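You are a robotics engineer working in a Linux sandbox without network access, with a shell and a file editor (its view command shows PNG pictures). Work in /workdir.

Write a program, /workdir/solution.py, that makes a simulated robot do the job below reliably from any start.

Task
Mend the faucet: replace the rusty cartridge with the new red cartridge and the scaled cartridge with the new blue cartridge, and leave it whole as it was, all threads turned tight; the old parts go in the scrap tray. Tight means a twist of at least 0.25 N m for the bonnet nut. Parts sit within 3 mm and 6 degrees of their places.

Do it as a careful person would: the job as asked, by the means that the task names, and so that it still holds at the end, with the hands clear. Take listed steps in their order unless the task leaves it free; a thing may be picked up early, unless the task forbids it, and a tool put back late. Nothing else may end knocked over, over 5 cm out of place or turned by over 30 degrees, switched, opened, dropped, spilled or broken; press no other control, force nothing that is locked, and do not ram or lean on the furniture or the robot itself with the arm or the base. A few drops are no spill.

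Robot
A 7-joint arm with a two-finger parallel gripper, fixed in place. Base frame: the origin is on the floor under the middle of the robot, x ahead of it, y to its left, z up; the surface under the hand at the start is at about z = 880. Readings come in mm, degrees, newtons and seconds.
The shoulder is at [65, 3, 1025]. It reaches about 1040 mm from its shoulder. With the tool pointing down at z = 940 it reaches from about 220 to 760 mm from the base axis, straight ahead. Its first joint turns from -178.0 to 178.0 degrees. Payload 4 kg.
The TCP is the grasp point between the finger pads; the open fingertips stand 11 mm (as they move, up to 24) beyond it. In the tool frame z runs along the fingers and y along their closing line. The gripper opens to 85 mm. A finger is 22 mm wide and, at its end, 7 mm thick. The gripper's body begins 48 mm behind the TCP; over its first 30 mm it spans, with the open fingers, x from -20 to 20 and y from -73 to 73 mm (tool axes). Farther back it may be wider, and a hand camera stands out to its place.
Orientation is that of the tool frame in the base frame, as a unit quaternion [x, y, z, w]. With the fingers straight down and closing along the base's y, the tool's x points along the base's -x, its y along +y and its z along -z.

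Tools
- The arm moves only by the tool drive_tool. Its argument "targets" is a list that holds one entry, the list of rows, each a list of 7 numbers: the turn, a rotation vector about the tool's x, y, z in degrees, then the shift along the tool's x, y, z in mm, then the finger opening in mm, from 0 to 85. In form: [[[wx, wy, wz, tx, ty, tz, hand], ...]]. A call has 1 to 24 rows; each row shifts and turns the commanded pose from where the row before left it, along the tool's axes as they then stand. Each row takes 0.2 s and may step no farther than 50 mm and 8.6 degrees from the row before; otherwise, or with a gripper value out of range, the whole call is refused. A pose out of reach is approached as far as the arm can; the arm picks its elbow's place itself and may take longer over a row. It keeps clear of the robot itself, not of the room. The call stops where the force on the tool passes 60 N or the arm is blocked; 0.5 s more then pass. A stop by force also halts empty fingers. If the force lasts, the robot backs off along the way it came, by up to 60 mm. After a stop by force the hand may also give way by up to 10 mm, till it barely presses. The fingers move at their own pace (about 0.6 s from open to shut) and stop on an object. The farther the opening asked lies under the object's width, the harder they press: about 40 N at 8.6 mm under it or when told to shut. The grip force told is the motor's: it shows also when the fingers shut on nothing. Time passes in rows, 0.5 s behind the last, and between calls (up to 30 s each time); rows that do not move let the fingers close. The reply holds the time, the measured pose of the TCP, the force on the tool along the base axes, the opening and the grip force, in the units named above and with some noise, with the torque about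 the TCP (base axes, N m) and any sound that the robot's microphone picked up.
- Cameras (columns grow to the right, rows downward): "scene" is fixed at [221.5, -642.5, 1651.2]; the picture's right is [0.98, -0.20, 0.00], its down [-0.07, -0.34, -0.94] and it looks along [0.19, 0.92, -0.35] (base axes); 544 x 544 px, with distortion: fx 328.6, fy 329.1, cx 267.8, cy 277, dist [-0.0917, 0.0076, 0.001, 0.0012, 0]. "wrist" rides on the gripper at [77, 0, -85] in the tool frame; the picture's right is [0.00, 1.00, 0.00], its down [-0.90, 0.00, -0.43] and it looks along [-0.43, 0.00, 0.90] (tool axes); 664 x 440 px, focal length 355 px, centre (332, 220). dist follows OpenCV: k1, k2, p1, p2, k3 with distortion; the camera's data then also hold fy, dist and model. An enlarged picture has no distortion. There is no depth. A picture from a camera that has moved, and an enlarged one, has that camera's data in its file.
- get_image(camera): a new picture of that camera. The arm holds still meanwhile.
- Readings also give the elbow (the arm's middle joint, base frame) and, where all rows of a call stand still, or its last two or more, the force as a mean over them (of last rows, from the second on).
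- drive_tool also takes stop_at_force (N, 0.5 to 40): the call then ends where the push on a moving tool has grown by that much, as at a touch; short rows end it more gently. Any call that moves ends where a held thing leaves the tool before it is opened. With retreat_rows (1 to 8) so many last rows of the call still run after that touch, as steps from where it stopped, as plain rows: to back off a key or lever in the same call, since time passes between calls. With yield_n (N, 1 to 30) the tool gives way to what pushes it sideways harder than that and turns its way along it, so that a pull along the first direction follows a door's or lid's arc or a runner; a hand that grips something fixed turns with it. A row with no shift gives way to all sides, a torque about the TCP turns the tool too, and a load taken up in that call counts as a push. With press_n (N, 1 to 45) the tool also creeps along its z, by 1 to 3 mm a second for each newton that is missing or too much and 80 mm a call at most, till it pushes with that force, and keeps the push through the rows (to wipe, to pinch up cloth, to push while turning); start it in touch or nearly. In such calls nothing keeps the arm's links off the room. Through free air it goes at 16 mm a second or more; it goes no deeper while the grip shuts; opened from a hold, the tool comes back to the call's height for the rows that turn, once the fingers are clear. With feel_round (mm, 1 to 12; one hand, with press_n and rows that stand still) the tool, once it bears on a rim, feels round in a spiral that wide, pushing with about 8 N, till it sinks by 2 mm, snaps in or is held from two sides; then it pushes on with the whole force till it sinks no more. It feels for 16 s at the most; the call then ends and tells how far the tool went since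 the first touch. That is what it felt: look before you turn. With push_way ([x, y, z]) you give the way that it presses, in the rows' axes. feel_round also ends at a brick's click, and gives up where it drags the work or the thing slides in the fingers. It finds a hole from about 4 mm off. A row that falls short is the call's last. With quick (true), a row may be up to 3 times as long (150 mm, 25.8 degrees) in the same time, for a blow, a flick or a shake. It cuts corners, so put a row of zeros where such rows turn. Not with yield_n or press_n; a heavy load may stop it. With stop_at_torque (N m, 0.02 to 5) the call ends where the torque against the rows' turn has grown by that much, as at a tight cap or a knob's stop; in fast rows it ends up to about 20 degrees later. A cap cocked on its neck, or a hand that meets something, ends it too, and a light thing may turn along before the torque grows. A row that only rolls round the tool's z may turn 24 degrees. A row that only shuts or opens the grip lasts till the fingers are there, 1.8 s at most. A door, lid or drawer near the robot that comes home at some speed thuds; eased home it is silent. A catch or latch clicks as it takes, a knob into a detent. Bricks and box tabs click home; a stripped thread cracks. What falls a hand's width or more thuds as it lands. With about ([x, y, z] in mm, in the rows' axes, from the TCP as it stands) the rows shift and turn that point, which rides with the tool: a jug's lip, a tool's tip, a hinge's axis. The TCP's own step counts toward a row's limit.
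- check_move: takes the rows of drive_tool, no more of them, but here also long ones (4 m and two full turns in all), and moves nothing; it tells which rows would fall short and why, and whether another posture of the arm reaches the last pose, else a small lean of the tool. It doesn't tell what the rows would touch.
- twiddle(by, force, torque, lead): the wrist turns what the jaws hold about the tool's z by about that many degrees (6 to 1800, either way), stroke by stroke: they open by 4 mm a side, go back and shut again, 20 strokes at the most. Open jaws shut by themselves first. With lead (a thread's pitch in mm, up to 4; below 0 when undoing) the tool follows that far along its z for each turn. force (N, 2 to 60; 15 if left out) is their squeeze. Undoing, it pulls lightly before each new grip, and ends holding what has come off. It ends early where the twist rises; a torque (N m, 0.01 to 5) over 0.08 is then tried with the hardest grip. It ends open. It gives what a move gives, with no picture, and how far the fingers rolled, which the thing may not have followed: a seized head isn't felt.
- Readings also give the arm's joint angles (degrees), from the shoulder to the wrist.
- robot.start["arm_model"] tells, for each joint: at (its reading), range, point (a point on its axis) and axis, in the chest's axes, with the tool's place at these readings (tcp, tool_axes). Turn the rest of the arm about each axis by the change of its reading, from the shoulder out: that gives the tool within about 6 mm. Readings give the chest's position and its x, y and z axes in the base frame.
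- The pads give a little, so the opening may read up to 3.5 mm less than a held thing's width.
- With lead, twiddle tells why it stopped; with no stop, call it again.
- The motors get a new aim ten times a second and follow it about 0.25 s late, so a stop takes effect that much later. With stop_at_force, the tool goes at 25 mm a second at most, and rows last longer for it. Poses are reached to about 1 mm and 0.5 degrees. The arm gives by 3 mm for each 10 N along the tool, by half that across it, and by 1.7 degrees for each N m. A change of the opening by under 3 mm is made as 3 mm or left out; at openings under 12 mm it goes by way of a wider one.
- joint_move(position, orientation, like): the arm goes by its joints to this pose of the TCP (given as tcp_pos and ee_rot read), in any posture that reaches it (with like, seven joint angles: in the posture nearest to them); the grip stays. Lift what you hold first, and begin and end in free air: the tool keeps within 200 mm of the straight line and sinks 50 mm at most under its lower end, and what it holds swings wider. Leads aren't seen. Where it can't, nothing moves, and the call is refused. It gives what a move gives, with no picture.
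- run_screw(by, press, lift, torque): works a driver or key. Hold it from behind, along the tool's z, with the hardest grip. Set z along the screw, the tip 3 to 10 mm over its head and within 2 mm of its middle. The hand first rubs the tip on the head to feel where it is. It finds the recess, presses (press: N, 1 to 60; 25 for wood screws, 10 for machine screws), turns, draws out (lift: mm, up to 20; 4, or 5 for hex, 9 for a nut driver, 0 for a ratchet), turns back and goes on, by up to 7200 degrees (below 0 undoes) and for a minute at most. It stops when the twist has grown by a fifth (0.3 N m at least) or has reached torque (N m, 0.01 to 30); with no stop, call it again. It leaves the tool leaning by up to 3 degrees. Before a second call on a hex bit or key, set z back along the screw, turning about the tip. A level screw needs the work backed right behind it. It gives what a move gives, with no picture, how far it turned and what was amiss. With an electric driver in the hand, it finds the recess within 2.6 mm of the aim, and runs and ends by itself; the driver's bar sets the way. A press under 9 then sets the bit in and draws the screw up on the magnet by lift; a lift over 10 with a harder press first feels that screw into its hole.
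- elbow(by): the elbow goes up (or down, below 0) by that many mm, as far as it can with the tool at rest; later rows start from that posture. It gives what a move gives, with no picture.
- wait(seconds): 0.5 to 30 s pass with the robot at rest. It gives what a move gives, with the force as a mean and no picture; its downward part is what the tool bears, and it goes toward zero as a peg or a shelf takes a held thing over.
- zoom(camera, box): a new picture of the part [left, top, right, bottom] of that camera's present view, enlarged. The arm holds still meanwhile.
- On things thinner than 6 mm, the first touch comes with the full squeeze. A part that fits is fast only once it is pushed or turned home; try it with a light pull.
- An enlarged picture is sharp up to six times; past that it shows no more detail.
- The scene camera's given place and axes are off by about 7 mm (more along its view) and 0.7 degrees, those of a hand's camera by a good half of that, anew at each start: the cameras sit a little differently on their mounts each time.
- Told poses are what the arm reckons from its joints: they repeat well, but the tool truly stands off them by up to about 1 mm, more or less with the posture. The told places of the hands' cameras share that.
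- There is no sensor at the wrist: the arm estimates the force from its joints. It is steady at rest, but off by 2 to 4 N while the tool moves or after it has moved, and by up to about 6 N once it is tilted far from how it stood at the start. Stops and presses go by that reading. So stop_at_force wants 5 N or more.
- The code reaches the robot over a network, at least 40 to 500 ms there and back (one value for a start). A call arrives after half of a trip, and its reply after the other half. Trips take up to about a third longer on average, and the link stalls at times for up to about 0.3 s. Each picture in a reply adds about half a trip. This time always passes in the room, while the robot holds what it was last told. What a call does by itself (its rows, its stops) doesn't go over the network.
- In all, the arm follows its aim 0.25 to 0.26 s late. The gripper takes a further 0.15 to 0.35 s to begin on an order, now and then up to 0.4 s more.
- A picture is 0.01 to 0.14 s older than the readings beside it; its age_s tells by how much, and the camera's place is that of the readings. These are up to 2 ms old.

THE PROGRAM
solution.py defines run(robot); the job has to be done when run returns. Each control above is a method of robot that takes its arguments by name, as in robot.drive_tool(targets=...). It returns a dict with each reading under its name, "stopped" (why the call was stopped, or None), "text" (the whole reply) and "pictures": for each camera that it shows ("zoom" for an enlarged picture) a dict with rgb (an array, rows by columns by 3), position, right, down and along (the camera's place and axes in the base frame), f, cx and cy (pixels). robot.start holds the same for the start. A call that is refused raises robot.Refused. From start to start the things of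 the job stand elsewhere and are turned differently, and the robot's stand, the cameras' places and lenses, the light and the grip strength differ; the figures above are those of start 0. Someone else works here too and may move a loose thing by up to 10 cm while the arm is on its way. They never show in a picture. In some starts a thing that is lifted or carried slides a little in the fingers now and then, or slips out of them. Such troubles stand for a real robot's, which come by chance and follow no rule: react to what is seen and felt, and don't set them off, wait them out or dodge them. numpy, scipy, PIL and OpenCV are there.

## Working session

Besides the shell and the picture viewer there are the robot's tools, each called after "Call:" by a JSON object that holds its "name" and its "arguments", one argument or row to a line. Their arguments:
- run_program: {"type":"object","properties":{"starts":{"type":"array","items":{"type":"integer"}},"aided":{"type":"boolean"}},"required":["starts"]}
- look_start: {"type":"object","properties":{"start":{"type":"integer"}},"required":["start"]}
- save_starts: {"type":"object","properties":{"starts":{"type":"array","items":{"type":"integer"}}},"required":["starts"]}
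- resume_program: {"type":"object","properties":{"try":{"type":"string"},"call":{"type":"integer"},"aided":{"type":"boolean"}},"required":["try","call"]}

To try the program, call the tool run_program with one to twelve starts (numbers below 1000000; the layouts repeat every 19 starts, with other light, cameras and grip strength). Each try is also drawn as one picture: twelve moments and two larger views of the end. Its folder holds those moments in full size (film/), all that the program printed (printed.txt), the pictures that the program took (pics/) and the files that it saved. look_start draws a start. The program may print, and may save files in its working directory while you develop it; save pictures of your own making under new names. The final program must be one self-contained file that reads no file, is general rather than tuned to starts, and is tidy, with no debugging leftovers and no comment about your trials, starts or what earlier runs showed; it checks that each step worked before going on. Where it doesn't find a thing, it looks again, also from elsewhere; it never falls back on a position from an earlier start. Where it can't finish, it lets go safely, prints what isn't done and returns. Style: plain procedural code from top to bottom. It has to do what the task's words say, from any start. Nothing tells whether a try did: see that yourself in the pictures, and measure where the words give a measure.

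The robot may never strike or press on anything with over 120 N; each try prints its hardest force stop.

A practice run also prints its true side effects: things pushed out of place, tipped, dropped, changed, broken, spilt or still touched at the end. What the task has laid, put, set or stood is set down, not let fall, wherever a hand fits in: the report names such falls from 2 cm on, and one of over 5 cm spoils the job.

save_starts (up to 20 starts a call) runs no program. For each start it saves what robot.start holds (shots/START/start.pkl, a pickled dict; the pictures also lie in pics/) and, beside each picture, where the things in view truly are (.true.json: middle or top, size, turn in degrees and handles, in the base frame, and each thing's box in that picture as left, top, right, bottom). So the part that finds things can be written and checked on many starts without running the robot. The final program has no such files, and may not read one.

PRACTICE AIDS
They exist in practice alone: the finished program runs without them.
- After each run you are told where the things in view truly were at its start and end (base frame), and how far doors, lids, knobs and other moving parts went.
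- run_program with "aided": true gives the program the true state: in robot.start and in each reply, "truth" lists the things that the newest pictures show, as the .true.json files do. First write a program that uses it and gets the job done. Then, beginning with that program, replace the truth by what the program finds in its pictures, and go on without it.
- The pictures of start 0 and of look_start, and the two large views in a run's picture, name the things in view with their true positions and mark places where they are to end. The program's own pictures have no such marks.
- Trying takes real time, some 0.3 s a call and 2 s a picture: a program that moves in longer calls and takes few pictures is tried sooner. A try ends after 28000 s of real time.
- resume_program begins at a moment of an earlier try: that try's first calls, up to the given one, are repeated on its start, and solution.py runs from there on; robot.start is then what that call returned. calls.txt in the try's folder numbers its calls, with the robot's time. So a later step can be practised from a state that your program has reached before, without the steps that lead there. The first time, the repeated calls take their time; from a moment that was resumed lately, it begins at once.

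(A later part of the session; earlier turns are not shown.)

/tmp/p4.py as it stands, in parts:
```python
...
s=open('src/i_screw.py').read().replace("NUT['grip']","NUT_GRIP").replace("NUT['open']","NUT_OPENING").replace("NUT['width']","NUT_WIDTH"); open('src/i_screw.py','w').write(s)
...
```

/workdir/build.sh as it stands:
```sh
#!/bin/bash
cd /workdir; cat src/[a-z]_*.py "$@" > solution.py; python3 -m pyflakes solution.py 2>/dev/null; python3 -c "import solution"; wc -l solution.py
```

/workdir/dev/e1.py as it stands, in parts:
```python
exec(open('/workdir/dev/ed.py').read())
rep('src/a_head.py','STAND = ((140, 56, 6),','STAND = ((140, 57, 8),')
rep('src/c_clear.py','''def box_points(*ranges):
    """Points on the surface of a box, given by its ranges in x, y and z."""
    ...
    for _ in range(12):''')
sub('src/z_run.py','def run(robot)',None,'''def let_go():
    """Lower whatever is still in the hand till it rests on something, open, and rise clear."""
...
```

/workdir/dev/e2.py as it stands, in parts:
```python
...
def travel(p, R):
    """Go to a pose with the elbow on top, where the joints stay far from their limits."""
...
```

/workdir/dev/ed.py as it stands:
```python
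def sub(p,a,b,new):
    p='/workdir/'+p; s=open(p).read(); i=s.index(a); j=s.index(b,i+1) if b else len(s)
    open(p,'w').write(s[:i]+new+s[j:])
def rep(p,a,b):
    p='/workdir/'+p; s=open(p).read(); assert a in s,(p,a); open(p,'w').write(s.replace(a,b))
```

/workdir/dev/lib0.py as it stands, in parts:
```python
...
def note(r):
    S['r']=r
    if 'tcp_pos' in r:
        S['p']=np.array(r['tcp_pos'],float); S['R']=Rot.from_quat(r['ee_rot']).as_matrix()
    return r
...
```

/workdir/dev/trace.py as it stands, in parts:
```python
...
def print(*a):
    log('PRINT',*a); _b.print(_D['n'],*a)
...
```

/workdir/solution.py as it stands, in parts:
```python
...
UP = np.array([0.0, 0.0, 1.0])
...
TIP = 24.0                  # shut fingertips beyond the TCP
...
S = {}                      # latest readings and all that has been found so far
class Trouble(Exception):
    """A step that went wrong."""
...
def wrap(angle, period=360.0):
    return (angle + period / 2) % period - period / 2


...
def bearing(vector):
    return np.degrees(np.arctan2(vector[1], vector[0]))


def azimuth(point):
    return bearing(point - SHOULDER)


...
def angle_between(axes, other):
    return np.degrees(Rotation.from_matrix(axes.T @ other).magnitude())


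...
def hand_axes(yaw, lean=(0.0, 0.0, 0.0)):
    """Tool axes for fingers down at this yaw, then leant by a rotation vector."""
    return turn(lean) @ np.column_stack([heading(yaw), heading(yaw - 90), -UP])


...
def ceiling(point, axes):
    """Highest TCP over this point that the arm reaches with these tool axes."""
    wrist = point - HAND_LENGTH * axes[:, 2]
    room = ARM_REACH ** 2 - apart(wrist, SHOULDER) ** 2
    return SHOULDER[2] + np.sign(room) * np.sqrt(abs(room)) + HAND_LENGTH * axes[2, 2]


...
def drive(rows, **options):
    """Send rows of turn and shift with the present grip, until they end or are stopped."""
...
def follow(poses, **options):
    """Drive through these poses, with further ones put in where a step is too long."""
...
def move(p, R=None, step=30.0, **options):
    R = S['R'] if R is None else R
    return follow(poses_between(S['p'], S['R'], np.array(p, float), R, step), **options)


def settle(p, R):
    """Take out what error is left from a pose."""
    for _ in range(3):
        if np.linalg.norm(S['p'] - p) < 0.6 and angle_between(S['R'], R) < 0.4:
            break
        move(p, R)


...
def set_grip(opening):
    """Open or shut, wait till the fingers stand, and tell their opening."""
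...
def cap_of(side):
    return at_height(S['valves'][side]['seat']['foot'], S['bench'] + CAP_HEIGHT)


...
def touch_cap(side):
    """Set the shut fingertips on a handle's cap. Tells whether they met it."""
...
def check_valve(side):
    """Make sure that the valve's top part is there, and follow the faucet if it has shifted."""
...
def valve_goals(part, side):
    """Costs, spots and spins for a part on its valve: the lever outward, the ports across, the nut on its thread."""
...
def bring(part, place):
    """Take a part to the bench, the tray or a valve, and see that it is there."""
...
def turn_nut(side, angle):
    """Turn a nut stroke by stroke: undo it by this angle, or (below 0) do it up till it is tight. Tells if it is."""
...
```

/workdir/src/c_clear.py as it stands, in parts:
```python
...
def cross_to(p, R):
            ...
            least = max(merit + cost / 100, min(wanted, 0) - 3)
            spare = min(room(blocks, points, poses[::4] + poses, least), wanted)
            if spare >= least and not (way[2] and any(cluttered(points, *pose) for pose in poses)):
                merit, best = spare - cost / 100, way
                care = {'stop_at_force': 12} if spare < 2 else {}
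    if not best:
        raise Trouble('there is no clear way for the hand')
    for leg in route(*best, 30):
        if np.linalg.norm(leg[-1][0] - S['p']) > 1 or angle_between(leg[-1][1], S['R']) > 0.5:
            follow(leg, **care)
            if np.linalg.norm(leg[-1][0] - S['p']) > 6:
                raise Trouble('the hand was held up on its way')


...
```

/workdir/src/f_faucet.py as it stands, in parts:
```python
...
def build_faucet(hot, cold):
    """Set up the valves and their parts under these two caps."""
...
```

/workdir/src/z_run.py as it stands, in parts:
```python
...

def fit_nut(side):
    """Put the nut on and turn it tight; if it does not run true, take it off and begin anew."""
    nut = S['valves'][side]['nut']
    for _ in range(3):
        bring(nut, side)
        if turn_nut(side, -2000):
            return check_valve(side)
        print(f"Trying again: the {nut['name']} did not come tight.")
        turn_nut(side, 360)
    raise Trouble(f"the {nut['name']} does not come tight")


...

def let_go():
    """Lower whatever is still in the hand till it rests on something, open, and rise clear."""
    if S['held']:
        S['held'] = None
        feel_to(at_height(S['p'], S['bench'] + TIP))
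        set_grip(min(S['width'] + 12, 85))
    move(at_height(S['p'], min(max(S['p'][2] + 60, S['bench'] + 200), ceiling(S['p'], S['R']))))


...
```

```bash
cd /workdir && cp -r src old/src_047 && cat > /tmp/e.py <<'E'
exec(open('/workdir/dev/ed.py').read())
rep('src/c_clear.py','''        if np.linalg.norm(leg[-1][0] - S['p']) > 1 or angle_between(leg[-1][1], S['R']) > 0.5:
            follow(leg, **care)
            if np.linalg.norm(leg[-1][0] - S['p']) > 6:
''','''        end, axes = leg[-1]
        if np.linalg.norm(end - S['p']) > 1 or angle_between(axes, S['R']) > 0.5:
            if not follow(leg, **care)['stopped'] and 6 < np.linalg.norm(end - S['p']) < 25:
                move(end, axes, **care)
            if np.linalg.norm(end - S['p']) > 6:
''')
sub('src/z_run.py','def fit_nut','def let_go','''def undo_nut(side):
    """Unscrew the nut. Should that go wrong, it is turned further when it does not lift off."""
    try:
        check_valve(side)
        turn_nut(side, 1100)
    except Trouble as trouble:
        print(f'Trying again: {trouble}.')


def fit_nut(side):
    """Put the nut on and turn it tight; if it does not run true, take it off and begin anew."""
    nut = S['valves'][side]['nut']
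    for _ in range(3):
        bring(nut, side)
        try:
            if turn_nut(side, -2000):
                return check_valve(side)
            print(f"Trying again: the {nut['name']} did not come tight.")
            turn_nut(side, 360)
        except Trouble as trouble:
            print(f'Trying again: {trouble}.')
    raise Trouble(f"the {nut['name']} does not come tight")


def press_cap(side):
    """Press a handle down with the fingertips. Tells whether it snapped in, or sits as low as it did at first."""
    above = cap_of(side) + (TIP + 30) * UP
    for force in (25, 45, 45, 45):
        met = touch_cap(side)
        home = met and force > 25 and S['p'][2] < S['touches'][side] + 0.55
        if met and not home:
            home = 'snap' in drive([[0] * 6] * 12, press_n=force)['text'].partition('heard')[2]
        move(above, step=8)
        settle(above, S['R'])
        if home or not met:
            break
    set_grip(85)
    return home


def fit_handle(side):
    """Put the handle on and press it home, with its lever as it was."""
    handle = S['valves'][side]['handle']
    for _ in range(3):
        bring(handle, side)
        try:
            home = press_cap(side)
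            check_valve(side)
            if home and abs(wrap(bearing(handle['axes'][:, 0]) - valve_goals(handle, side)[0][2])) < 4:
                return
            print(f"Trying again: the {handle['name']} does not sit as it should.")
        except Trouble as trouble:
            print(f'Trying again: {trouble}.')
    raise Trouble(f"the {handle['name']} does not go home")


def mend(side):
    valve = S['valves'][side]
    bring(valve['handle'], 'bench')
    undo_nut(side)
    bring(valve['nut'], 'bench')
    bring(valve['old'], 'tray')
    bring(valve['new'], side)
    fit_nut(side)
    fit_handle(side)


''')
E
python3 /tmp/e.py && ./build.sh && python3 /tmp/unused.py && diff old/solution_final_047.py solution.py; cp solution.py old/solution_final_053.py
python3 - <<'E'
import solution as s, numpy as np
for c in [(375,-532),(582,325),(582,225),(570,-252),(175,-532)]:
    p=np.array([*c,1077.5]); print(c, 'ceiling %.0f'%s.ceiling(p,s.hand_axes(s.azimuth(p))))
print([ (n,n%19) for n in range(1300,1324)], 1206%19)
E
```

```text
1789 solution.py
unused ['run']
dups []
431,433c431,435
<         if np.linalg.norm(leg[-1][0] - S['p']) > 1 or angle_between(leg[-1][1], S['R']) > 0.5:
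<             follow(leg, **care)
<             if np.linalg.norm(leg[-1][0] - S['p']) > 6:
---
>         end, axes = leg[-1]
>         if np.linalg.norm(end - S['p']) > 1 or angle_between(axes, S['R']) > 0.5:
>             if not follow(leg, **care)['stopped'] and 6 < np.linalg.norm(end - S['p']) < 25:
>                 move(end, axes, **care)
>             if np.linalg.norm(end - S['p']) > 6:
1679a1682,1690
> def undo_nut(side):
>     """Unscrew the nut. Should that go wrong, it is turned further when it does not lift off."""
>     try:
>         check_valve(side)
>         turn_nut(side, 1100)
>     except Trouble as trouble:
>         print(f'Trying again: {trouble}.')
> 
> 
1685,1688c1696,1702
<         if turn_nut(side, -2000):
<             return check_valve(side)
<         print(f"Trying again: the {nut['name']} did not come tight.")
<         turn_nut(side, 360)
---
>         try:
>             if turn_nut(side, -2000):
>                 return check_valve(side)
>             print(f"Trying again: the {nut['name']} did not come tight.")
>             turn_nut(side, 360)
>         except Trouble as trouble:
>             print(f'Trying again: {trouble}.')
1693a1708
>     above = cap_of(side) + (TIP + 30) * UP
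1699c1714,1715
<         move(cap_of(side) + (TIP + 30) * UP, step=8)
---
>         move(above, step=8)
>         settle(above, S['R'])
1711,1715c1727,1734
<         home = press_cap(side)
<         check_valve(side)
<         if home and abs(wrap(bearing(handle['axes'][:, 0]) - valve_goals(handle, side)[0][2])) < 4:
<             return
<         print(f"Trying again: the {handle['name']} does not sit as it should.")
---
>         try:
>             home = press_cap(side)
>             check_valve(side)
>             if home and abs(wrap(bearing(handle['axes'][:, 0]) - valve_goals(handle, side)[0][2])) < 4:
>                 return
>             print(f"Trying again: the {handle['name']} does not sit as it should.")
>         except Trouble as trouble:
>             print(f'Trying again: {trouble}.')
1722,1723c1741
<     check_valve(side)
<     turn_nut(side, 1100)
---
>     undo_nut(side)
(375, -532) ceiling 1088
(582, 325) ceiling 1093
(582, 225) ceiling 1160
(570, -252) ceiling 1160
(175, -532) ceiling 1189
[(1300, 8), (1301, 9), (1302, 10), (1303, 11), (1304, 12), (1305, 13), (1306, 14), (1307, 15), (1308, 16), (1309, 17), (1310, 18), (1311, 0), (1312, 1), (1313, 2), (1314, 3), (1315, 4), (1316, 5), (1317, 6), (1318, 7), (1319, 8), (1320, 9), (1321, 10), (1322, 11), (1323, 12)] 9
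```

```bash
cd /workdir && cat > dev/y6.py <<'E'


def run(robot):
    S.update(robot=robot, mount=np.zeros(6), bench=880.0, grip=0, held=None, tray=None, valves={},
             misses=[], clutter=(np.zeros(3), np.zeros((2, 2), np.float32)))
    note(robot.start)
    build_faucet(np.array([375., -531.8, 0]), np.array([375., -328.6, 0]))
    above = cap_of('hot') + (TIP + 30) * UP
    move(above, step=8); print('move', S['p'], S['force'])
    settle(above, S['R']); print('settle', S['p'], S['force'])
    set_grip(85); print('open', S['p'], S['force'])
    travel(np.array([364.8, -511.1, 1065]), hand_axes(-60)); print('travel', S['p'], S['force'])
E
./build.sh dev/y6.py
```

```text
1801 solution.py
```

Call:
{"name": "resume_program", "arguments": {
  "try": "047_start1206",
  "call": 494
}}

```text
start 1206: the program ran to its end; ended at 817 s after 7 calls; force stops 0; side effects: none; picture: runs/053_start1206/film.png
truly, at the start (base frame, mm): red cartridge middle [400.0, -252.0, 915.0], turned -135.0 degrees; blue cartridge middle [242.0, -482.0, 915.0], turned 17.0 degrees; bonnet nut middle [375.0, -532.0, 970.0], turned 90.0 degrees; hot lever handle middle [375.0, -553.0, 1009.0], turned 90.0 degrees; bonnet nut middle [375.0, -328.0, 970.0], turned 90.0 degrees; cold lever handle middle [375.0, -307.0, 1009.0], turned 90.0 degrees; faucet scrap top [342.0, -663.0, 884.0], turned 95.0 degrees; faucet stand middle [390.0, -430.0, 985.0], turned 90.0 degrees; copper pipe piece middle [80.0, -308.0, 887.0], turned -7.0 degrees; copper pipe piece middle [100.0, -377.0, 887.0], turned 4.0 degrees
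truly, at the end (base frame, mm): blue cartridge middle [242.0, -482.0, 915.0], turned 17.0 degrees; bonnet nut middle [375.0, -532.0, 970.0], turned 145.0 degrees; hot lever handle middle [374.0, -554.0, 1009.0], turned 89.0 degrees; bonnet nut middle [375.0, -329.0, 970.0], turned 90.0 degrees; cold lever handle middle [375.0, -307.0, 1009.0], turned 90.0 degrees; rusty cartridge middle [305.0, -652.0, 919.0], turned 20.0 degrees; scaled cartridge middle [375.0, -329.0, 979.0], turned 90.0 degrees; faucet scrap top [342.0, -663.0, 884.0], turned 95.0 degrees; faucet stand middle [390.0, -430.0, 985.0], turned 90.0 degrees; scrap tray middle [342.0, -663.0, 895.0], turned 95.0 degrees; tool battery middle [75.0, -545.0, 910.0], turned -107.0 degrees; copper pipe piece middle [100.0, -377.0, 887.0], turned 4.0 degrees; copper coupling middle [175.0, -746.0, 896.0], turned -65.0 degrees; tool battery middle [50.0, -670.0, 910.0], turned -81.0 degrees; copper pipe piece middle [80.0, -308.0, 887.0], turned -7.0 degrees; thread tape spool middle [161.0, -848.0, 888.0], turned -27.0 degrees
move [ 375.1 -531.8 1046.5] [-2.5  4.4  7.1]
settle [ 374.8 -531.5 1077.9] [0.6 0.2 0.8]
open [ 374.9 -532.3 1077.7] [0.8 0.1 0.2]
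travel [ 365.  -510.5 1065.3] [ 0.5  0.5 -0.3]
```

```bash
cd /workdir && ./build.sh && md5sum solution.py old/solution_final_053.py
```

```text
1789 solution.py
fac43bc64c9d5700a0c1766a467382bb  solution.py
fac43bc64c9d5700a0c1766a467382bb  old/solution_final_053.py
```

Call:
{"name": "run_program", "arguments": {
  "starts": [1301,1306,1307,1308,1309,1310,1311,1312,1313,1320,1321,1322],
  "aided": false
}}

```text
start 1301: the program ran to its end; ended at 1477 s after 901 calls; force stops 0; side effects: none; picture: runs/054_start1301/film.png
truly, at the start (base frame, mm): red cartridge middle [400.0, -252.0, 915.0], turned -135.0 degrees; blue cartridge middle [242.0, -482.0, 915.0], turned 17.0 degrees; bonnet nut middle [375.0, -532.0, 970.0], turned 90.0 degrees; hot lever handle middle [375.0, -553.0, 1009.0], turned 90.0 degrees; bonnet nut middle [375.0, -328.0, 970.0], turned 90.0 degrees; cold lever handle middle [375.0, -307.0, 1009.0], turned 90.0 degrees; rusty cartridge middle [375.0, -532.0, 979.0], turned 90.0 degrees; scaled cartridge middle [375.0, -328.0, 979.0], turned 90.0 degrees; faucet scrap top [342.0, -663.0, 884.0], turned 95.0 degrees; copper pipe piece middle [100.0, -377.0, 887.0], turned 4.0 degrees; copper pipe piece middle [80.0, -308.0, 887.0], turned -7.0 degrees; tool battery middle [75.0, -545.0, 910.0], turned -107.0 degrees; faucet stand middle [390.0, -430.0, 985.0], turned 90.0 degrees; tool battery middle [50.0, -670.0, 910.0], turned -81.0 degrees
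truly, at the end (base frame, mm): bonnet nut middle [375.0, -532.0, 970.0], turned 101.0 degrees; hot lever handle middle [375.0, -554.0, 1009.0], turned 90.0 degrees; bonnet nut middle [375.0, -329.0, 970.0], turned 127.0 degrees; cold lever handle middle [374.0, -307.0, 1009.0], turned 90.0 degrees; rusty cartridge middle [306.0, -649.0, 919.0], turned 80.0 degrees; scaled cartridge middle [376.0, -685.0, 919.0], turned 80.0 degrees; faucet scrap top [342.0, -663.0, 884.0], turned 95.0 degrees; scrap tray middle [342.0, -663.0, 895.0], turned 95.0 degrees; faucet stand middle [390.0, -431.0, 985.0], turned 90.0 degrees; copper coupling middle [175.0, -746.0, 896.0], turned -65.0 degrees; drain drawer middle [376.0, -554.0, 761.0], slid to 0.0 (shut 0.0, open 344.0); thread tape spool middle [161.0, -848.0, 888.0], turned -27.0 degrees; faucet leaflet middle [374.0, -977.0, 1013.0], turned 90.0 degrees; tool battery middle [75.0, -545.0, 910.0], turned -107.0 degrees; tool battery middle [50.0, -670.0, 910.0], turned -81.0 degrees; copper pipe piece middle [100.0, -377.0, 887.0], turned 4.0 degrees
truly, parts that move: drain drawer slides from 0 (shut) to 344 (open) mm: 0 at the start, 0 to 0 on the way, 0 at the end
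Trying again: the hot handle did not come along.
Trying again: the red cartridge has moved.
Both cartridges are replaced, the faucet is whole again and the old parts are in the scrap tray.

start 1306: the program ran to its end; ended at 1411 s after 859 calls; force stops 0; side effects: none; picture: runs/054_start1306/film.png
truly, at the start (base frame, mm): red cartridge middle [263.0, 40.0, 915.0], turned -134.0 degrees; blue cartridge middle [184.0, 298.0, 915.0], turned -22.0 degrees; bonnet nut middle [532.0, 175.0, 970.0], turned -180.0 degrees; hot lever handle middle [553.0, 175.0, 1009.0], turned 180.0 degrees; bonnet nut middle [328.0, 175.0, 970.0], turned -180.0 degrees; cold lever handle middle [307.0, 175.0, 1009.0], turned 180.0 degrees; rusty cartridge middle [532.0, 175.0, 979.0], turned -180.0 degrees; faucet scrap top [654.0, 165.0, 884.0], turned 177.0 degrees; copper pipe piece middle [377.0, -100.0, 887.0], turned 94.0 degrees; copper pipe piece middle [308.0, -120.0, 887.0], turned 83.0 degrees; tool battery middle [545.0, -125.0, 910.0], turned -17.0 degrees; faucet stand middle [430.0, 190.0, 985.0], turned 180.0 degrees; tool battery middle [670.0, -150.0, 910.0], turned 9.0 degrees
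truly, at the end (base frame, mm): bonnet nut middle [532.0, 175.0, 970.0], turned -168.0 degrees; hot lever handle middle [553.0, 175.0, 1009.0], turned 179.0 degrees; bonnet nut middle [328.0, 175.0, 970.0], turned -166.0 degrees; cold lever handle middle [307.0, 175.0, 1009.0], turned -180.0 degrees; rusty cartridge middle [634.0, 128.0, 919.0], turned 180.0 degrees; scaled cartridge middle [638.0, 200.0, 919.0], turned 140.0 degrees; faucet scrap top [654.0, 165.0, 884.0], turned 177.0 degrees; scrap tray middle [654.0, 165.0, 895.0], turned 177.0 degrees; faucet stand middle [430.0, 190.0, 985.0], turned 180.0 degrees; copper coupling middle [746.0, -25.0, 896.0], turned 25.0 degrees; faucet leaflet middle [962.0, 186.0, 1013.0], turned 178.0 degrees; thread tape spool middle [847.0, -39.0, 888.0], turned 63.0 degrees; tool battery middle [545.0, -125.0, 910.0], turned -17.0 degrees; tool battery middle [670.0, -150.0, 910.0], turned 9.0 degrees; trap washer middle [943.0, -21.0, 882.0], turned -60.0 degrees; thirty amp fuse middle [791.0, -142.0, 887.0], turned 32.0 degrees
truly, parts that move: drain drawer slides from 0 (shut) to 344 (open) mm: 0 at the start, 0 to 0 on the way, 0 at the end; tape drawer slides from 0 (shut) to 344 (open) mm: 0 at the start, 0 to 0 on the way, 0 at the end
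Trying again: the cold handle has slid in the fingers.
Both cartridges are replaced, the faucet is whole again and the old parts are in the scrap tray.

start 1307: the program ran to its end; ended at 1334 s after 819 calls; force stops 0; side effects: none; picture: runs/054_start1307/film.png
truly, at the start (base frame, mm): red cartridge middle [299.0, 259.0, 915.0], turned -52.0 degrees; blue cartridge middle [234.0, 266.0, 915.0], turned 85.0 degrees; bonnet nut middle [582.0, 175.0, 970.0], turned -180.0 degrees; hot lever handle middle [603.0, 175.0, 1009.0], turned -180.0 degrees; bonnet nut middle [378.0, 175.0, 970.0], turned -180.0 degrees; cold lever handle middle [357.0, 175.0, 1009.0], turned -180.0 degrees; scaled cartridge middle [378.0, 175.0, 979.0], turned -180.0 degrees; faucet scrap top [701.0, 166.0, 884.0], turned 173.0 degrees; copper pipe piece middle [358.0, -120.0, 887.0], turned 83.0 degrees; copper pipe piece middle [427.0, -100.0, 887.0], turned 94.0 degrees; tool battery middle [595.0, -125.0, 910.0], turned -17.0 degrees; faucet stand middle [480.0, 190.0, 985.0], turned -180.0 degrees; tool battery middle [720.0, -150.0, 910.0], turned 9.0 degrees
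truly, at the end (base frame, mm): red cartridge middle [582.0, 175.0, 979.0], turned 173.0 degrees; bonnet nut middle [582.0, 175.0, 970.0], turned 178.0 degrees; hot lever handle middle [603.0, 175.0, 1009.0], turned -179.0 degrees; bonnet nut middle [378.0, 175.0, 970.0], turned -170.0 degrees; cold lever handle middle [357.0, 175.0, 1009.0], turned -180.0 degrees; rusty cartridge middle [678.0, 133.0, 919.0], turned -180.0 degrees; scaled cartridge middle [686.0, 204.0, 919.0], turned 160.0 degrees; faucet scrap top [701.0, 166.0, 884.0], turned 173.0 degrees; scrap tray middle [701.0, 166.0, 895.0], turned 173.0 degrees; faucet stand middle [480.0, 190.0, 985.0], turned 180.0 degrees; drain drawer middle [604.0, 176.0, 761.0], slid to 0.0 (shut 0.0, open 344.0); faucet leaflet middle [1026.0, 196.0, 1013.0], turned -180.0 degrees; tool battery middle [595.0, -125.0, 910.0], turned -17.0 degrees; thread tape spool middle [897.0, -39.0, 888.0], turned 63.0 degrees; tool battery middle [720.0, -150.0, 910.0], turned 9.0 degrees; tape drawer middle [604.0, 176.0, 636.0], slid to 0.0 (shut 0.0, open 344.0)
truly, parts that move: drain drawer slides from 0 (shut) to 344 (open) mm: 0 at the start, 0 to 0 on the way, 0 at the end; tape drawer slides from 0 (shut) to 344 (open) mm: 0 at the start, 0 to 0 on the way, 0 at the end
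Both cartridges are replaced, the faucet is whole again and the old parts are in the scrap tray.

start 1308: the program ran to its end; ended at 1922 s after 1158 calls; force stops 0; side effects: none; picture: runs/054_start1308/film.png
truly, at the start (base frame, mm): red cartridge middle [198.0, 361.0, 915.0], turned -57.0 degrees; blue cartridge middle [245.0, 144.0, 915.0], turned 136.0 degrees; bonnet nut middle [532.0, 275.0, 970.0], turned -180.0 degrees; hot lever handle middle [553.0, 275.0, 1009.0], turned -180.0 degrees; bonnet nut middle [328.0, 275.0, 970.0], turned -180.0 degrees; cold lever handle middle [307.0, 275.0, 1009.0], turned -180.0 degrees; faucet scrap top [657.0, 271.0, 884.0], turned -176.0 degrees; faucet stand middle [430.0, 290.0, 985.0], turned -180.0 degrees
truly, at the end (base frame, mm): blue cartridge middle [328.0, 275.0, 979.0], turned -95.0 degrees; bonnet nut middle [531.0, 275.0, 970.0], turned -172.0 degrees; hot lever handle middle [553.0, 275.0, 1009.0], turned 179.0 degrees; bonnet nut middle [328.0, 275.0, 992.0], turned 75.0 degrees; cold lever handle middle [309.0, 160.0, 894.0], turned 165.0 degrees; rusty cartridge middle [642.0, 235.0, 919.0], turned -180.0 degrees; scaled cartridge middle [637.0, 305.0, 919.0], turned 160.0 degrees; faucet scrap top [657.0, 271.0, 884.0], turned -176.0 degrees; faucet stand middle [430.0, 291.0, 985.0], turned 180.0 degrees; copper pipe piece middle [377.0, 0.0, 887.0], turned 94.0 degrees; copper pipe piece middle [308.0, -20.0, 887.0], turned 83.0 degrees; scrap tray middle [657.0, 271.0, 895.0], turned -176.0 degrees; tool battery middle [545.0, -25.0, 910.0], turned -17.0 degrees
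truly, parts that move: drain drawer slides from 0 (shut) to 344 (open) mm: 0 at the start, 0 to 0 on the way, 0 at the end; tape drawer slides from 0 (shut) to 344 (open) mm: 0 at the start, 0 to 0 on the way, 0 at the end
Trying again: the cold bonnet nut slipped out of the fingers.
Trying again: the cold bonnet nut met something on its way down.
Trying again: the cold bonnet nut met something on its way down.
Trying again: the cold bonnet nut met something on its way down.
Trying again: the cold bonnet nut has slid in the fingers.
Trying again: the cold bonnet nut met something on its way down.
Trying again: the cold bonnet nut met something on its way down.
Trying again: the cold bonnet nut met something on its way down.
Trying again: the cold bonnet nut met something on its way down.
Trying again: the cold bonnet nut met something on its way down.
Trying again: the cold bonnet nut met something on its way down.
Trying again: the cold bonnet nut met something on its way down.
Trying again: the cold bonnet nut met something on its way down.
Not finished: the cold bonnet nut could not be brought to its place.
The cold bonnet nut is not in its place.
The cold handle is not in its place.

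start 1309: the program ran to its end; ended at 1459 s after 833 calls; force stops 0; side effects: none; picture: runs/054_start1309/film.png
truly, at the start (base frame, mm): red cartridge middle [313.0, 189.0, 915.0], turned 13.0 degrees; blue cartridge middle [200.0, 207.0, 915.0], turned 178.0 degrees; bonnet nut middle [394.0, 429.0, 970.0], turned -135.0 degrees; hot lever handle middle [409.0, 444.0, 1009.0], turned -135.0 degrees; bonnet nut middle [250.0, 285.0, 970.0], turned -135.0 degrees; cold lever handle middle [235.0, 270.0, 1009.0], turned -135.0 degrees; faucet scrap top [526.0, 502.0, 884.0], turned -160.0 degrees; faucet stand middle [311.0, 368.0, 985.0], turned -135.0 degrees; copper pipe piece middle [479.0, 125.0, 887.0], turned 139.0 degrees
truly, at the end (base frame, mm): bonnet nut middle [394.0, 429.0, 970.0], turned -132.0 degrees; hot lever handle middle [409.0, 444.0, 1009.0], turned -135.0 degrees; bonnet nut middle [250.0, 285.0, 970.0], turned -129.0 degrees; cold lever handle middle [234.0, 270.0, 1010.0], turned -136.0 degrees; rusty cartridge middle [522.0, 462.0, 919.0], turned -140.0 degrees; scaled cartridge middle [498.0, 530.0, 919.0], turned -160.0 degrees; faucet scrap top [526.0, 502.0, 884.0], turned -160.0 degrees; scrap tray middle [526.0, 502.0, 895.0], turned -160.0 degrees; faucet stand middle [311.0, 368.0, 985.0], turned -135.0 degrees; copper coupling middle [687.0, 439.0, 896.0], turned 70.0 degrees; thread tape spool middle [768.0, 501.0, 888.0], turned 108.0 degrees; tool battery middle [615.0, 226.0, 910.0], turned 28.0 degrees; tool battery middle [721.0, 297.0, 910.0], turned 54.0 degrees; faucet leaflet middle [732.0, 743.0, 1013.0], turned -131.0 degrees; thirty amp fuse middle [802.0, 388.0, 887.0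], turned 77.0 degrees; trap washer middle [823.0, 581.0, 882.0], turned -15.0 degrees
truly, parts that move: drain drawer slides from 0 (shut) to 344 (open) mm: 0 at the start, 0 to 0 on the way, 0 at the end
Both cartridges are replaced, the faucet is whole again and the old parts are in the scrap tray.

start 1310: the program ran to its end; ended at 1522 s after 813 calls; force stops 0; side effects: none; picture: runs/054_start1310/film.png
truly, at the start (base frame, mm): red cartridge middle [497.0, 446.0, 915.0], turned -26.0 degrees; blue cartridge middle [506.0, 204.0, 915.0], turned -36.0 degrees; bonnet nut middle [582.0, 325.0, 970.0], turned -180.0 degrees; hot lever handle middle [603.0, 325.0, 1009.0], turned -180.0 degrees; bonnet nut middle [378.0, 325.0, 970.0], turned -180.0 degrees; cold lever handle middle [357.0, 325.0, 1009.0], turned -180.0 degrees; faucet scrap top [733.0, 319.0, 884.0], turned 153.0 degrees; copper pipe piece middle [358.0, 30.0, 887.0], turned 83.0 degrees; copper pipe piece middle [427.0, 50.0, 887.0], turned 94.0 degrees; faucet stand middle [480.0, 340.0, 985.0], turned -180.0 degrees; tool battery middle [595.0, 25.0, 910.0], turned -17.0 degrees
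truly, at the end (base frame, mm): bonnet nut middle [582.0, 325.0, 970.0], turned -163.0 degrees; hot lever handle middle [603.0, 325.0, 1009.0], turned 180.0 degrees; bonnet nut middle [379.0, 325.0, 970.0], turned 180.0 degrees; rusty cartridge middle [699.0, 294.0, 919.0], turned 160.0 degrees; scaled cartridge middle [749.0, 310.0, 919.0], turned 140.0 degrees; faucet scrap top [733.0, 319.0, 884.0], turned 153.0 degrees; scrap tray middle [733.0, 319.0, 895.0], turned 153.0 degrees; copper coupling middle [796.0, 125.0, 896.0], turned 25.0 degrees; faucet stand middle [480.0, 340.0, 985.0], turned -180.0 degrees; thread tape spool middle [897.0, 111.0, 888.0], turned 63.0 degrees; tool battery middle [720.0, 0.0, 910.0], turned 9.0 degrees; tool battery middle [595.0, 25.0, 910.0], turned -17.0 degrees; thirty amp fuse middle [841.0, 8.0, 887.0], turned 32.0 degrees; trap washer middle [993.0, 129.0, 882.0], turned -60.0 degrees; faucet leaflet middle [1072.0, 288.0, 1013.0], turned -180.0 degrees; twenty amp fuse middle [906.0, -32.0, 887.0], turned -16.0 degrees
truly, parts that move: drain drawer slides from 0 (shut) to 344 (open) mm: 0 at the start, 0 to 0 on the way, 0 at the end; tape drawer slides from 0 (shut) to 344 (open) mm: 0 at the start, 0 to 0 on the way, 0 at the end
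Both cartridges are replaced, the faucet is whole again and the old parts are in the scrap tray.

start 1311: the program ran to its end; ended at 1173 s after 813 calls; force stops 0; side effects: none; picture: runs/054_start1311/film.png
truly, at the start (base frame, mm): red cartridge middle [368.0, 52.0, 915.0], turned 35.0 degrees; blue cartridge middle [291.0, 80.0, 915.0], turned 96.0 degrees; bonnet nut middle [532.0, 175.0, 970.0], turned -180.0 degrees; hot lever handle middle [553.0, 175.0, 1009.0], turned -180.0 degrees; bonnet nut middle [328.0, 175.0, 970.0], turned -180.0 degrees; cold lever handle middle [307.0, 175.0, 1009.0], turned -180.0 degrees; faucet scrap top [717.0, 168.0, 884.0], turned -172.0 degrees; faucet stand middle [430.0, 190.0, 985.0], turned -180.0 degrees; copper pipe piece middle [377.0, -100.0, 887.0], turned 94.0 degrees; copper pipe piece middle [308.0, -120.0, 887.0], turned 83.0 degrees
truly, at the end (base frame, mm): bonnet nut middle [532.0, 175.0, 970.0], turned 179.0 degrees; hot lever handle middle [553.0, 175.0, 1009.0], turned 179.0 degrees; bonnet nut middle [328.0, 175.0, 970.0], turned -168.0 degrees; cold lever handle middle [307.0, 175.0, 1010.0], turned -179.0 degrees; rusty cartridge middle [706.0, 128.0, 919.0], turned 180.0 degrees; scaled cartridge middle [695.0, 199.0, 919.0], turned 160.0 degrees; faucet scrap top [717.0, 168.0, 884.0], turned -172.0 degrees; scrap tray middle [717.0, 168.0, 895.0], turned -172.0 degrees; faucet stand middle [430.0, 190.0, 985.0], turned 180.0 degrees; copper coupling middle [746.0, -25.0, 896.0], turned 25.0 degrees; thread tape spool middle [847.0, -39.0, 888.0], turned 63.0 degrees; faucet leaflet middle [1021.0, 206.0, 1013.0], turned -179.0 degrees; tool battery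 middle [545.0, -125.0, 910.0], turned -17.0 degrees; tool battery middle [670.0, -150.0, 910.0], turned 9.0 degrees; trap washer middle [943.0, -21.0, 882.0], turned -60.0 degrees; thirty amp fuse middle [791.0, -142.0, 887.0], turned 32.0 degrees
truly, parts that move: drain drawer slides from 0 (shut) to 344 (open) mm: 0 at the start, 0 to 0 on the way, 0 at the end
Both cartridges are replaced, the faucet is whole again and the old parts are in the scrap tray.

start 1312: the program ran to its end; ended at 1125 s after 799 calls; force stops 0; side effects: none; picture: runs/054_start1312/film.png
truly, at the start (base frame, mm): red cartridge middle [114.0, -248.0, 915.0], turned 133.0 degrees; blue cartridge middle [177.0, -234.0, 915.0], turned -42.0 degrees; bonnet nut middle [175.0, -532.0, 970.0], turned 90.0 degrees; hot lever handle middle [175.0, -553.0, 1009.0], turned 90.0 degrees; bonnet nut middle [175.0, -328.0, 970.0], turned 90.0 degrees; cold lever handle middle [175.0, -307.0, 1009.0], turned 90.0 degrees; faucet scrap top [101.0, -642.0, 884.0], turned 89.0 degrees; faucet stand middle [190.0, -430.0, 985.0], turned 90.0 degrees; copper pipe piece middle [-100.0, -377.0, 887.0], turned 4.0 degrees; copper pipe piece middle [-120.0, -308.0, 887.0], turned -7.0 degrees; tool battery middle [-125.0, -545.0, 910.0], turned -107.0 degrees; scrap tray middle [101.0, -642.0, 895.0], turned 89.0 degrees; tool battery middle [-150.0, -670.0, 910.0], turned -81.0 degrees; drain drawer middle [176.0, -554.0, 761.0], slid to 0.0 (shut 0.0, open 344.0); copper coupling middle [-25.0, -746.0, 896.0], turned -65.0 degrees
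truly, at the end (base frame, mm): bonnet nut middle [175.0, -532.0, 970.0], turned 84.0 degrees; hot lever handle middle [175.0, -553.0, 1009.0], turned 89.0 degrees; bonnet nut middle [175.0, -329.0, 970.0], turned 98.0 degrees; cold lever handle middle [176.0, -307.0, 1009.0], turned 89.0 degrees; rusty cartridge middle [67.0, -624.0, 919.0], turned 80.0 degrees; scaled cartridge middle [135.0, -642.0, 919.0], turned 20.0 degrees; faucet scrap top [101.0, -642.0, 884.0], turned 89.0 degrees; scrap tray middle [101.0, -642.0, 895.0], turned 89.0 degrees; copper coupling middle [-25.0, -746.0, 896.0], turned -65.0 degrees; faucet stand middle [190.0, -430.0, 985.0], turned 90.0 degrees; drain drawer middle [176.0, -554.0, 761.0], slid to 0.0 (shut 0.0, open 344.0); thread tape spool middle [-39.0, -847.0, 888.0], turned -27.0 degrees; tool battery middle [-125.0, -545.0, 910.0], turned -107.0 degrees; tool battery middle [-150.0, -670.0, 910.0], turned -81.0 degrees; thirty amp fuse middle [-142.0, -791.0, 887.0], turned -58.0 degrees; faucet leaflet middle [177.0, -993.0, 1013.0], turned 89.0 degrees
truly, parts that move: drain drawer slides from 0 (shut) to 344 (open) mm: 0 at the start, 0 to 0 on the way, 0 at the end
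Both cartridges are replaced, the faucet is whole again and the old parts are in the scrap tray.

start 1313: the program ran to its end; ended at 1364 s after 818 calls; force stops 0; side effects: none; picture: runs/054_start1313/film.png
truly, at the start (base frame, mm): red cartridge middle [385.0, 50.0, 915.0], turned -107.0 degrees; blue cartridge middle [270.0, -52.0, 915.0], turned -120.0 degrees; bonnet nut middle [570.0, -181.0, 970.0], turned 135.0 degrees; hot lever handle middle [586.0, -197.0, 1009.0], turned 135.0 degrees; bonnet nut middle [427.0, -38.0, 970.0], turned 135.0 degrees; cold lever handle middle [411.0, -22.0, 1009.0], turned 135.0 degrees; rusty cartridge middle [570.0, -181.0, 979.0], turned 135.0 degrees; faucet scrap top [665.0, -317.0, 884.0], turned 149.0 degrees; faucet stand middle [509.0, -98.0, 985.0], turned 135.0 degrees; copper pipe piece middle [267.0, -267.0, 887.0], turned 49.0 degrees; copper pipe piece middle [203.0, -232.0, 887.0], turned 38.0 degrees; tool battery middle [368.0, -403.0, 910.0], turned -62.0 degrees; scrap tray middle [665.0, -317.0, 895.0], turned 149.0 degrees
truly, at the end (base frame, mm): bonnet nut middle [570.0, -181.0, 970.0], turned 140.0 degrees; hot lever handle middle [586.0, -197.0, 1009.0], turned 135.0 degrees; bonnet nut middle [427.0, -37.0, 970.0], turned 143.0 degrees; cold lever handle middle [411.0, -22.0, 1009.0], turned 135.0 degrees; rusty cartridge middle [633.0, -339.0, 919.0], turned 120.0 degrees; scaled cartridge middle [669.0, -277.0, 919.0], turned 80.0 degrees; faucet scrap top [665.0, -317.0, 884.0], turned 149.0 degrees; scrap tray middle [665.0, -317.0, 895.0], turned 149.0 degrees; copper coupling middle [581.0, -474.0, 896.0], turned -20.0 degrees; faucet stand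 middle [510.0, -98.0, 985.0], turned 135.0 degrees; thread tape spool middle [643.0, -556.0, 888.0], turned 18.0 degrees; tool battery middle [368.0, -403.0, 910.0], turned -62.0 degrees; tool battery middle [439.0, -509.0, 910.0], turned -36.0 degrees; faucet leaflet middle [906.0, -520.0, 1013.0], turned 137.0 degrees; thirty amp fuse middle [530.0, -589.0, 887.0], turned -13.0 degrees; trap washer middle [723.0, -610.0, 882.0], turned -105.0 degrees
truly, parts that move: drain drawer slides from 0 (shut) to 344 (open) mm: 0 at the start, 0 to 0 on the way, 0 at the end
Both cartridges are replaced, the faucet is whole again and the old parts are in the scrap tray.

start 1320: the program ran to its end; ended at 1410 s after 841 calls; force stops 0; side effects: none; picture: runs/054_start1320/film.png
truly, at the start (base frame, mm): red cartridge middle [400.0, -252.0, 915.0], turned -135.0 degrees; blue cartridge middle [242.0, -482.0, 915.0], turned 17.0 degrees; bonnet nut middle [375.0, -532.0, 970.0], turned 90.0 degrees; hot lever handle middle [375.0, -553.0, 1009.0], turned 90.0 degrees; bonnet nut middle [375.0, -328.0, 970.0], turned 90.0 degrees; cold lever handle middle [375.0, -307.0, 1009.0], turned 90.0 degrees; faucet scrap top [342.0, -663.0, 884.0], turned 95.0 degrees; copper pipe piece middle [100.0, -377.0, 887.0], turned 4.0 degrees; copper pipe piece middle [80.0, -308.0, 887.0], turned -7.0 degrees; tool battery middle [75.0, -545.0, 910.0], turned -107.0 degrees; tool battery middle [50.0, -670.0, 910.0], turned -81.0 degrees; faucet stand middle [390.0, -430.0, 985.0], turned 90.0 degrees
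truly, at the end (base frame, mm): bonnet nut middle [375.0, -532.0, 970.0], turned 94.0 degrees; hot lever handle middle [375.0, -553.0, 1009.0], turned 89.0 degrees; bonnet nut middle [375.0, -329.0, 970.0], turned 129.0 degrees; cold lever handle middle [374.0, -307.0, 1009.0], turned 91.0 degrees; rusty cartridge middle [305.0, -652.0, 919.0], turned 40.0 degrees; scaled cartridge middle [375.0, -685.0, 919.0], turned 81.0 degrees; faucet scrap top [342.0, -663.0, 884.0], turned 95.0 degrees; scrap tray middle [342.0, -663.0, 895.0], turned 95.0 degrees; faucet stand middle [390.0, -430.0, 985.0], turned 90.0 degrees; copper coupling middle [175.0, -746.0, 896.0], turned -65.0 degrees; drain drawer middle [376.0, -554.0, 761.0], slid to 0.0 (shut 0.0, open 344.0); thread tape spool middle [161.0, -848.0, 888.0], turned -27.0 degrees; faucet leaflet middle [374.0, -977.0, 1013.0], turned 90.0 degrees; tool battery middle [75.0, -545.0, 910.0], turned -107.0 degrees; tool battery middle [50.0, -670.0, 910.0], turned -81.0 degrees; thirty amp fuse middle [58.0, -791.0, 887.0], turned -58.0 degrees
truly, parts that move: drain drawer slides from 0 (shut) to 344 (open) mm: 0 at the start, 0 to 0 on the way, 0 at the end
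Trying again: the red cartridge has moved.
Both cartridges are replaced, the faucet is whole again and the old parts are in the scrap tray.

start 1321: the program ran to its end; ended at 1236 s after 844 calls; force stops 0; side effects: none; picture: runs/054_start1321/film.png
truly, at the start (base frame, mm): red cartridge middle [450.0, 42.0, 915.0], turned 140.0 degrees; blue cartridge middle [319.0, -25.0, 915.0], turned 23.0 degrees; bonnet nut middle [535.0, -217.0, 970.0], turned 135.0 degrees; hot lever handle middle [550.0, -232.0, 1009.0], turned 135.0 degrees; bonnet nut middle [391.0, -73.0, 970.0], turned 135.0 degrees; cold lever handle middle [376.0, -58.0, 1009.0], turned 135.0 degrees; faucet scrap top [663.0, -306.0, 884.0], turned 114.0 degrees
truly, at the end (base frame, mm): red cartridge middle [535.0, -217.0, 979.0], turned 135.0 degrees; bonnet nut middle [535.0, -217.0, 970.0], turned 142.0 degrees; hot lever handle middle [550.0, -232.0, 1009.0], turned 134.0 degrees; bonnet nut middle [391.0, -73.0, 970.0], turned 147.0 degrees; cold lever handle middle [376.0, -58.0, 1009.0], turned 135.0 degrees; rusty cartridge middle [623.0, -303.0, 919.0], turned 140.0 degrees; scaled cartridge middle [689.0, -275.0, 919.0], turned 140.0 degrees; faucet scrap top [663.0, -306.0, 884.0], turned 114.0 degrees; scrap tray middle [663.0, -306.0, 895.0], turned 114.0 degrees; faucet stand middle [474.0, -134.0, 985.0], turned 135.0 degrees; copper coupling middle [545.0, -510.0, 896.0], turned -20.0 degrees; drain drawer middle [551.0, -232.0, 761.0], slid to 0.0 (shut 0.0, open 344.0); faucet leaflet middle [871.0, -550.0, 1013.0], turned 136.0 degrees; thread tape spool middle [607.0, -591.0, 888.0], turned 18.0 degrees; tool battery middle [332.0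, -438.0, 910.0], turned -62.0 degrees; tool battery middle [403.0, -544.0, 910.0], turned -36.0 degrees
truly, parts that move: drain drawer slides from 0 (shut) to 344 (open) mm: 0 at the start, 0 to 0 on the way, 0 at the end; tape drawer slides from 0 (shut) to 344 (open) mm: 0 at the start, 0 to 0 on the way, 0 at the end
Both cartridges are replaced, the faucet is whole again and the old parts are in the scrap tray.

start 1322: the program ran to its end; ended at 1306 s after 857 calls; force stops 0; side effects: none; picture: runs/054_start1322/film.png
truly, at the start (base frame, mm): red cartridge middle [389.0, 55.0, 915.0], turned -128.0 degrees; blue cartridge middle [406.0, 111.0, 915.0], turned 20.0 degrees; bonnet nut middle [570.0, -181.0, 970.0], turned 135.0 degrees; hot lever handle middle [586.0, -197.0, 1009.0], turned 135.0 degrees; bonnet nut middle [427.0, -38.0, 970.0], turned 135.0 degrees; cold lever handle middle [411.0, -22.0, 1009.0], turned 135.0 degrees; rusty cartridge middle [570.0, -181.0, 979.0], turned 135.0 degrees; scaled cartridge middle [427.0, -38.0, 979.0], turned 135.0 degrees; faucet scrap top [687.0, -270.0, 884.0], turned 139.0 degrees; copper pipe piece middle [267.0, -267.0, 887.0], turned 49.0 degrees; copper pipe piece middle [203.0, -232.0, 887.0], turned 38.0 degrees; tool battery middle [368.0, -403.0, 910.0], turned -62.0 degrees; tool battery middle [439.0, -509.0, 910.0], turned -36.0 degrees; faucet stand middle [509.0, -98.0, 985.0], turned 135.0 degrees
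truly, at the end (base frame, mm): bonnet nut middle [570.0, -181.0, 970.0], turned 142.0 degrees; hot lever handle middle [586.0, -197.0, 1009.0], turned 134.0 degrees; bonnet nut middle [427.0, -38.0, 970.0], turned 148.0 degrees; cold lever handle middle [411.0, -22.0, 1010.0], turned 135.0 degrees; rusty cartridge middle [649.0, -284.0, 919.0], turned 120.0 degrees; scaled cartridge middle [698.0, -230.0, 919.0], turned 113.0 degrees; faucet scrap top [687.0, -270.0, 884.0], turned 139.0 degrees; scrap tray middle [687.0, -270.0, 895.0], turned 139.0 degrees; faucet stand middle [510.0, -99.0, 985.0], turned 135.0 degrees; copper coupling middle [581.0, -474.0, 896.0], turned -20.0 degrees; drain drawer middle [587.0, -196.0, 761.0], slid to 0.0 (shut 0.0, open 344.0); faucet leaflet middle [868.0, -507.0, 1013.0], turned 130.0 degrees; thread tape spool middle [643.0, -556.0, 888.0], turned 18.0 degrees; tool battery middle [368.0, -403.0, 910.0], turned -62.0 degrees; tool battery middle [439.0, -509.0, 910.0], turned -36.0 degrees; thirty amp fuse middle [530.0, -589.0, 887.0], turned -13.0 degrees
truly, parts that move: drain drawer slides from 0 (shut) to 344 (open) mm: 0 at the start, 0 to 0 on the way, 0 at the end; tape drawer slides from 0 (shut) to 344 (open) mm: 0 at the start, 0 to 0 on the way, 0 at the end
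Trying again: the hot bonnet nut has moved.
Trying again: the hot bonnet nut has moved.
Both cartridges are replaced, the faucet is whole again and the old parts are in the scrap tray.
```

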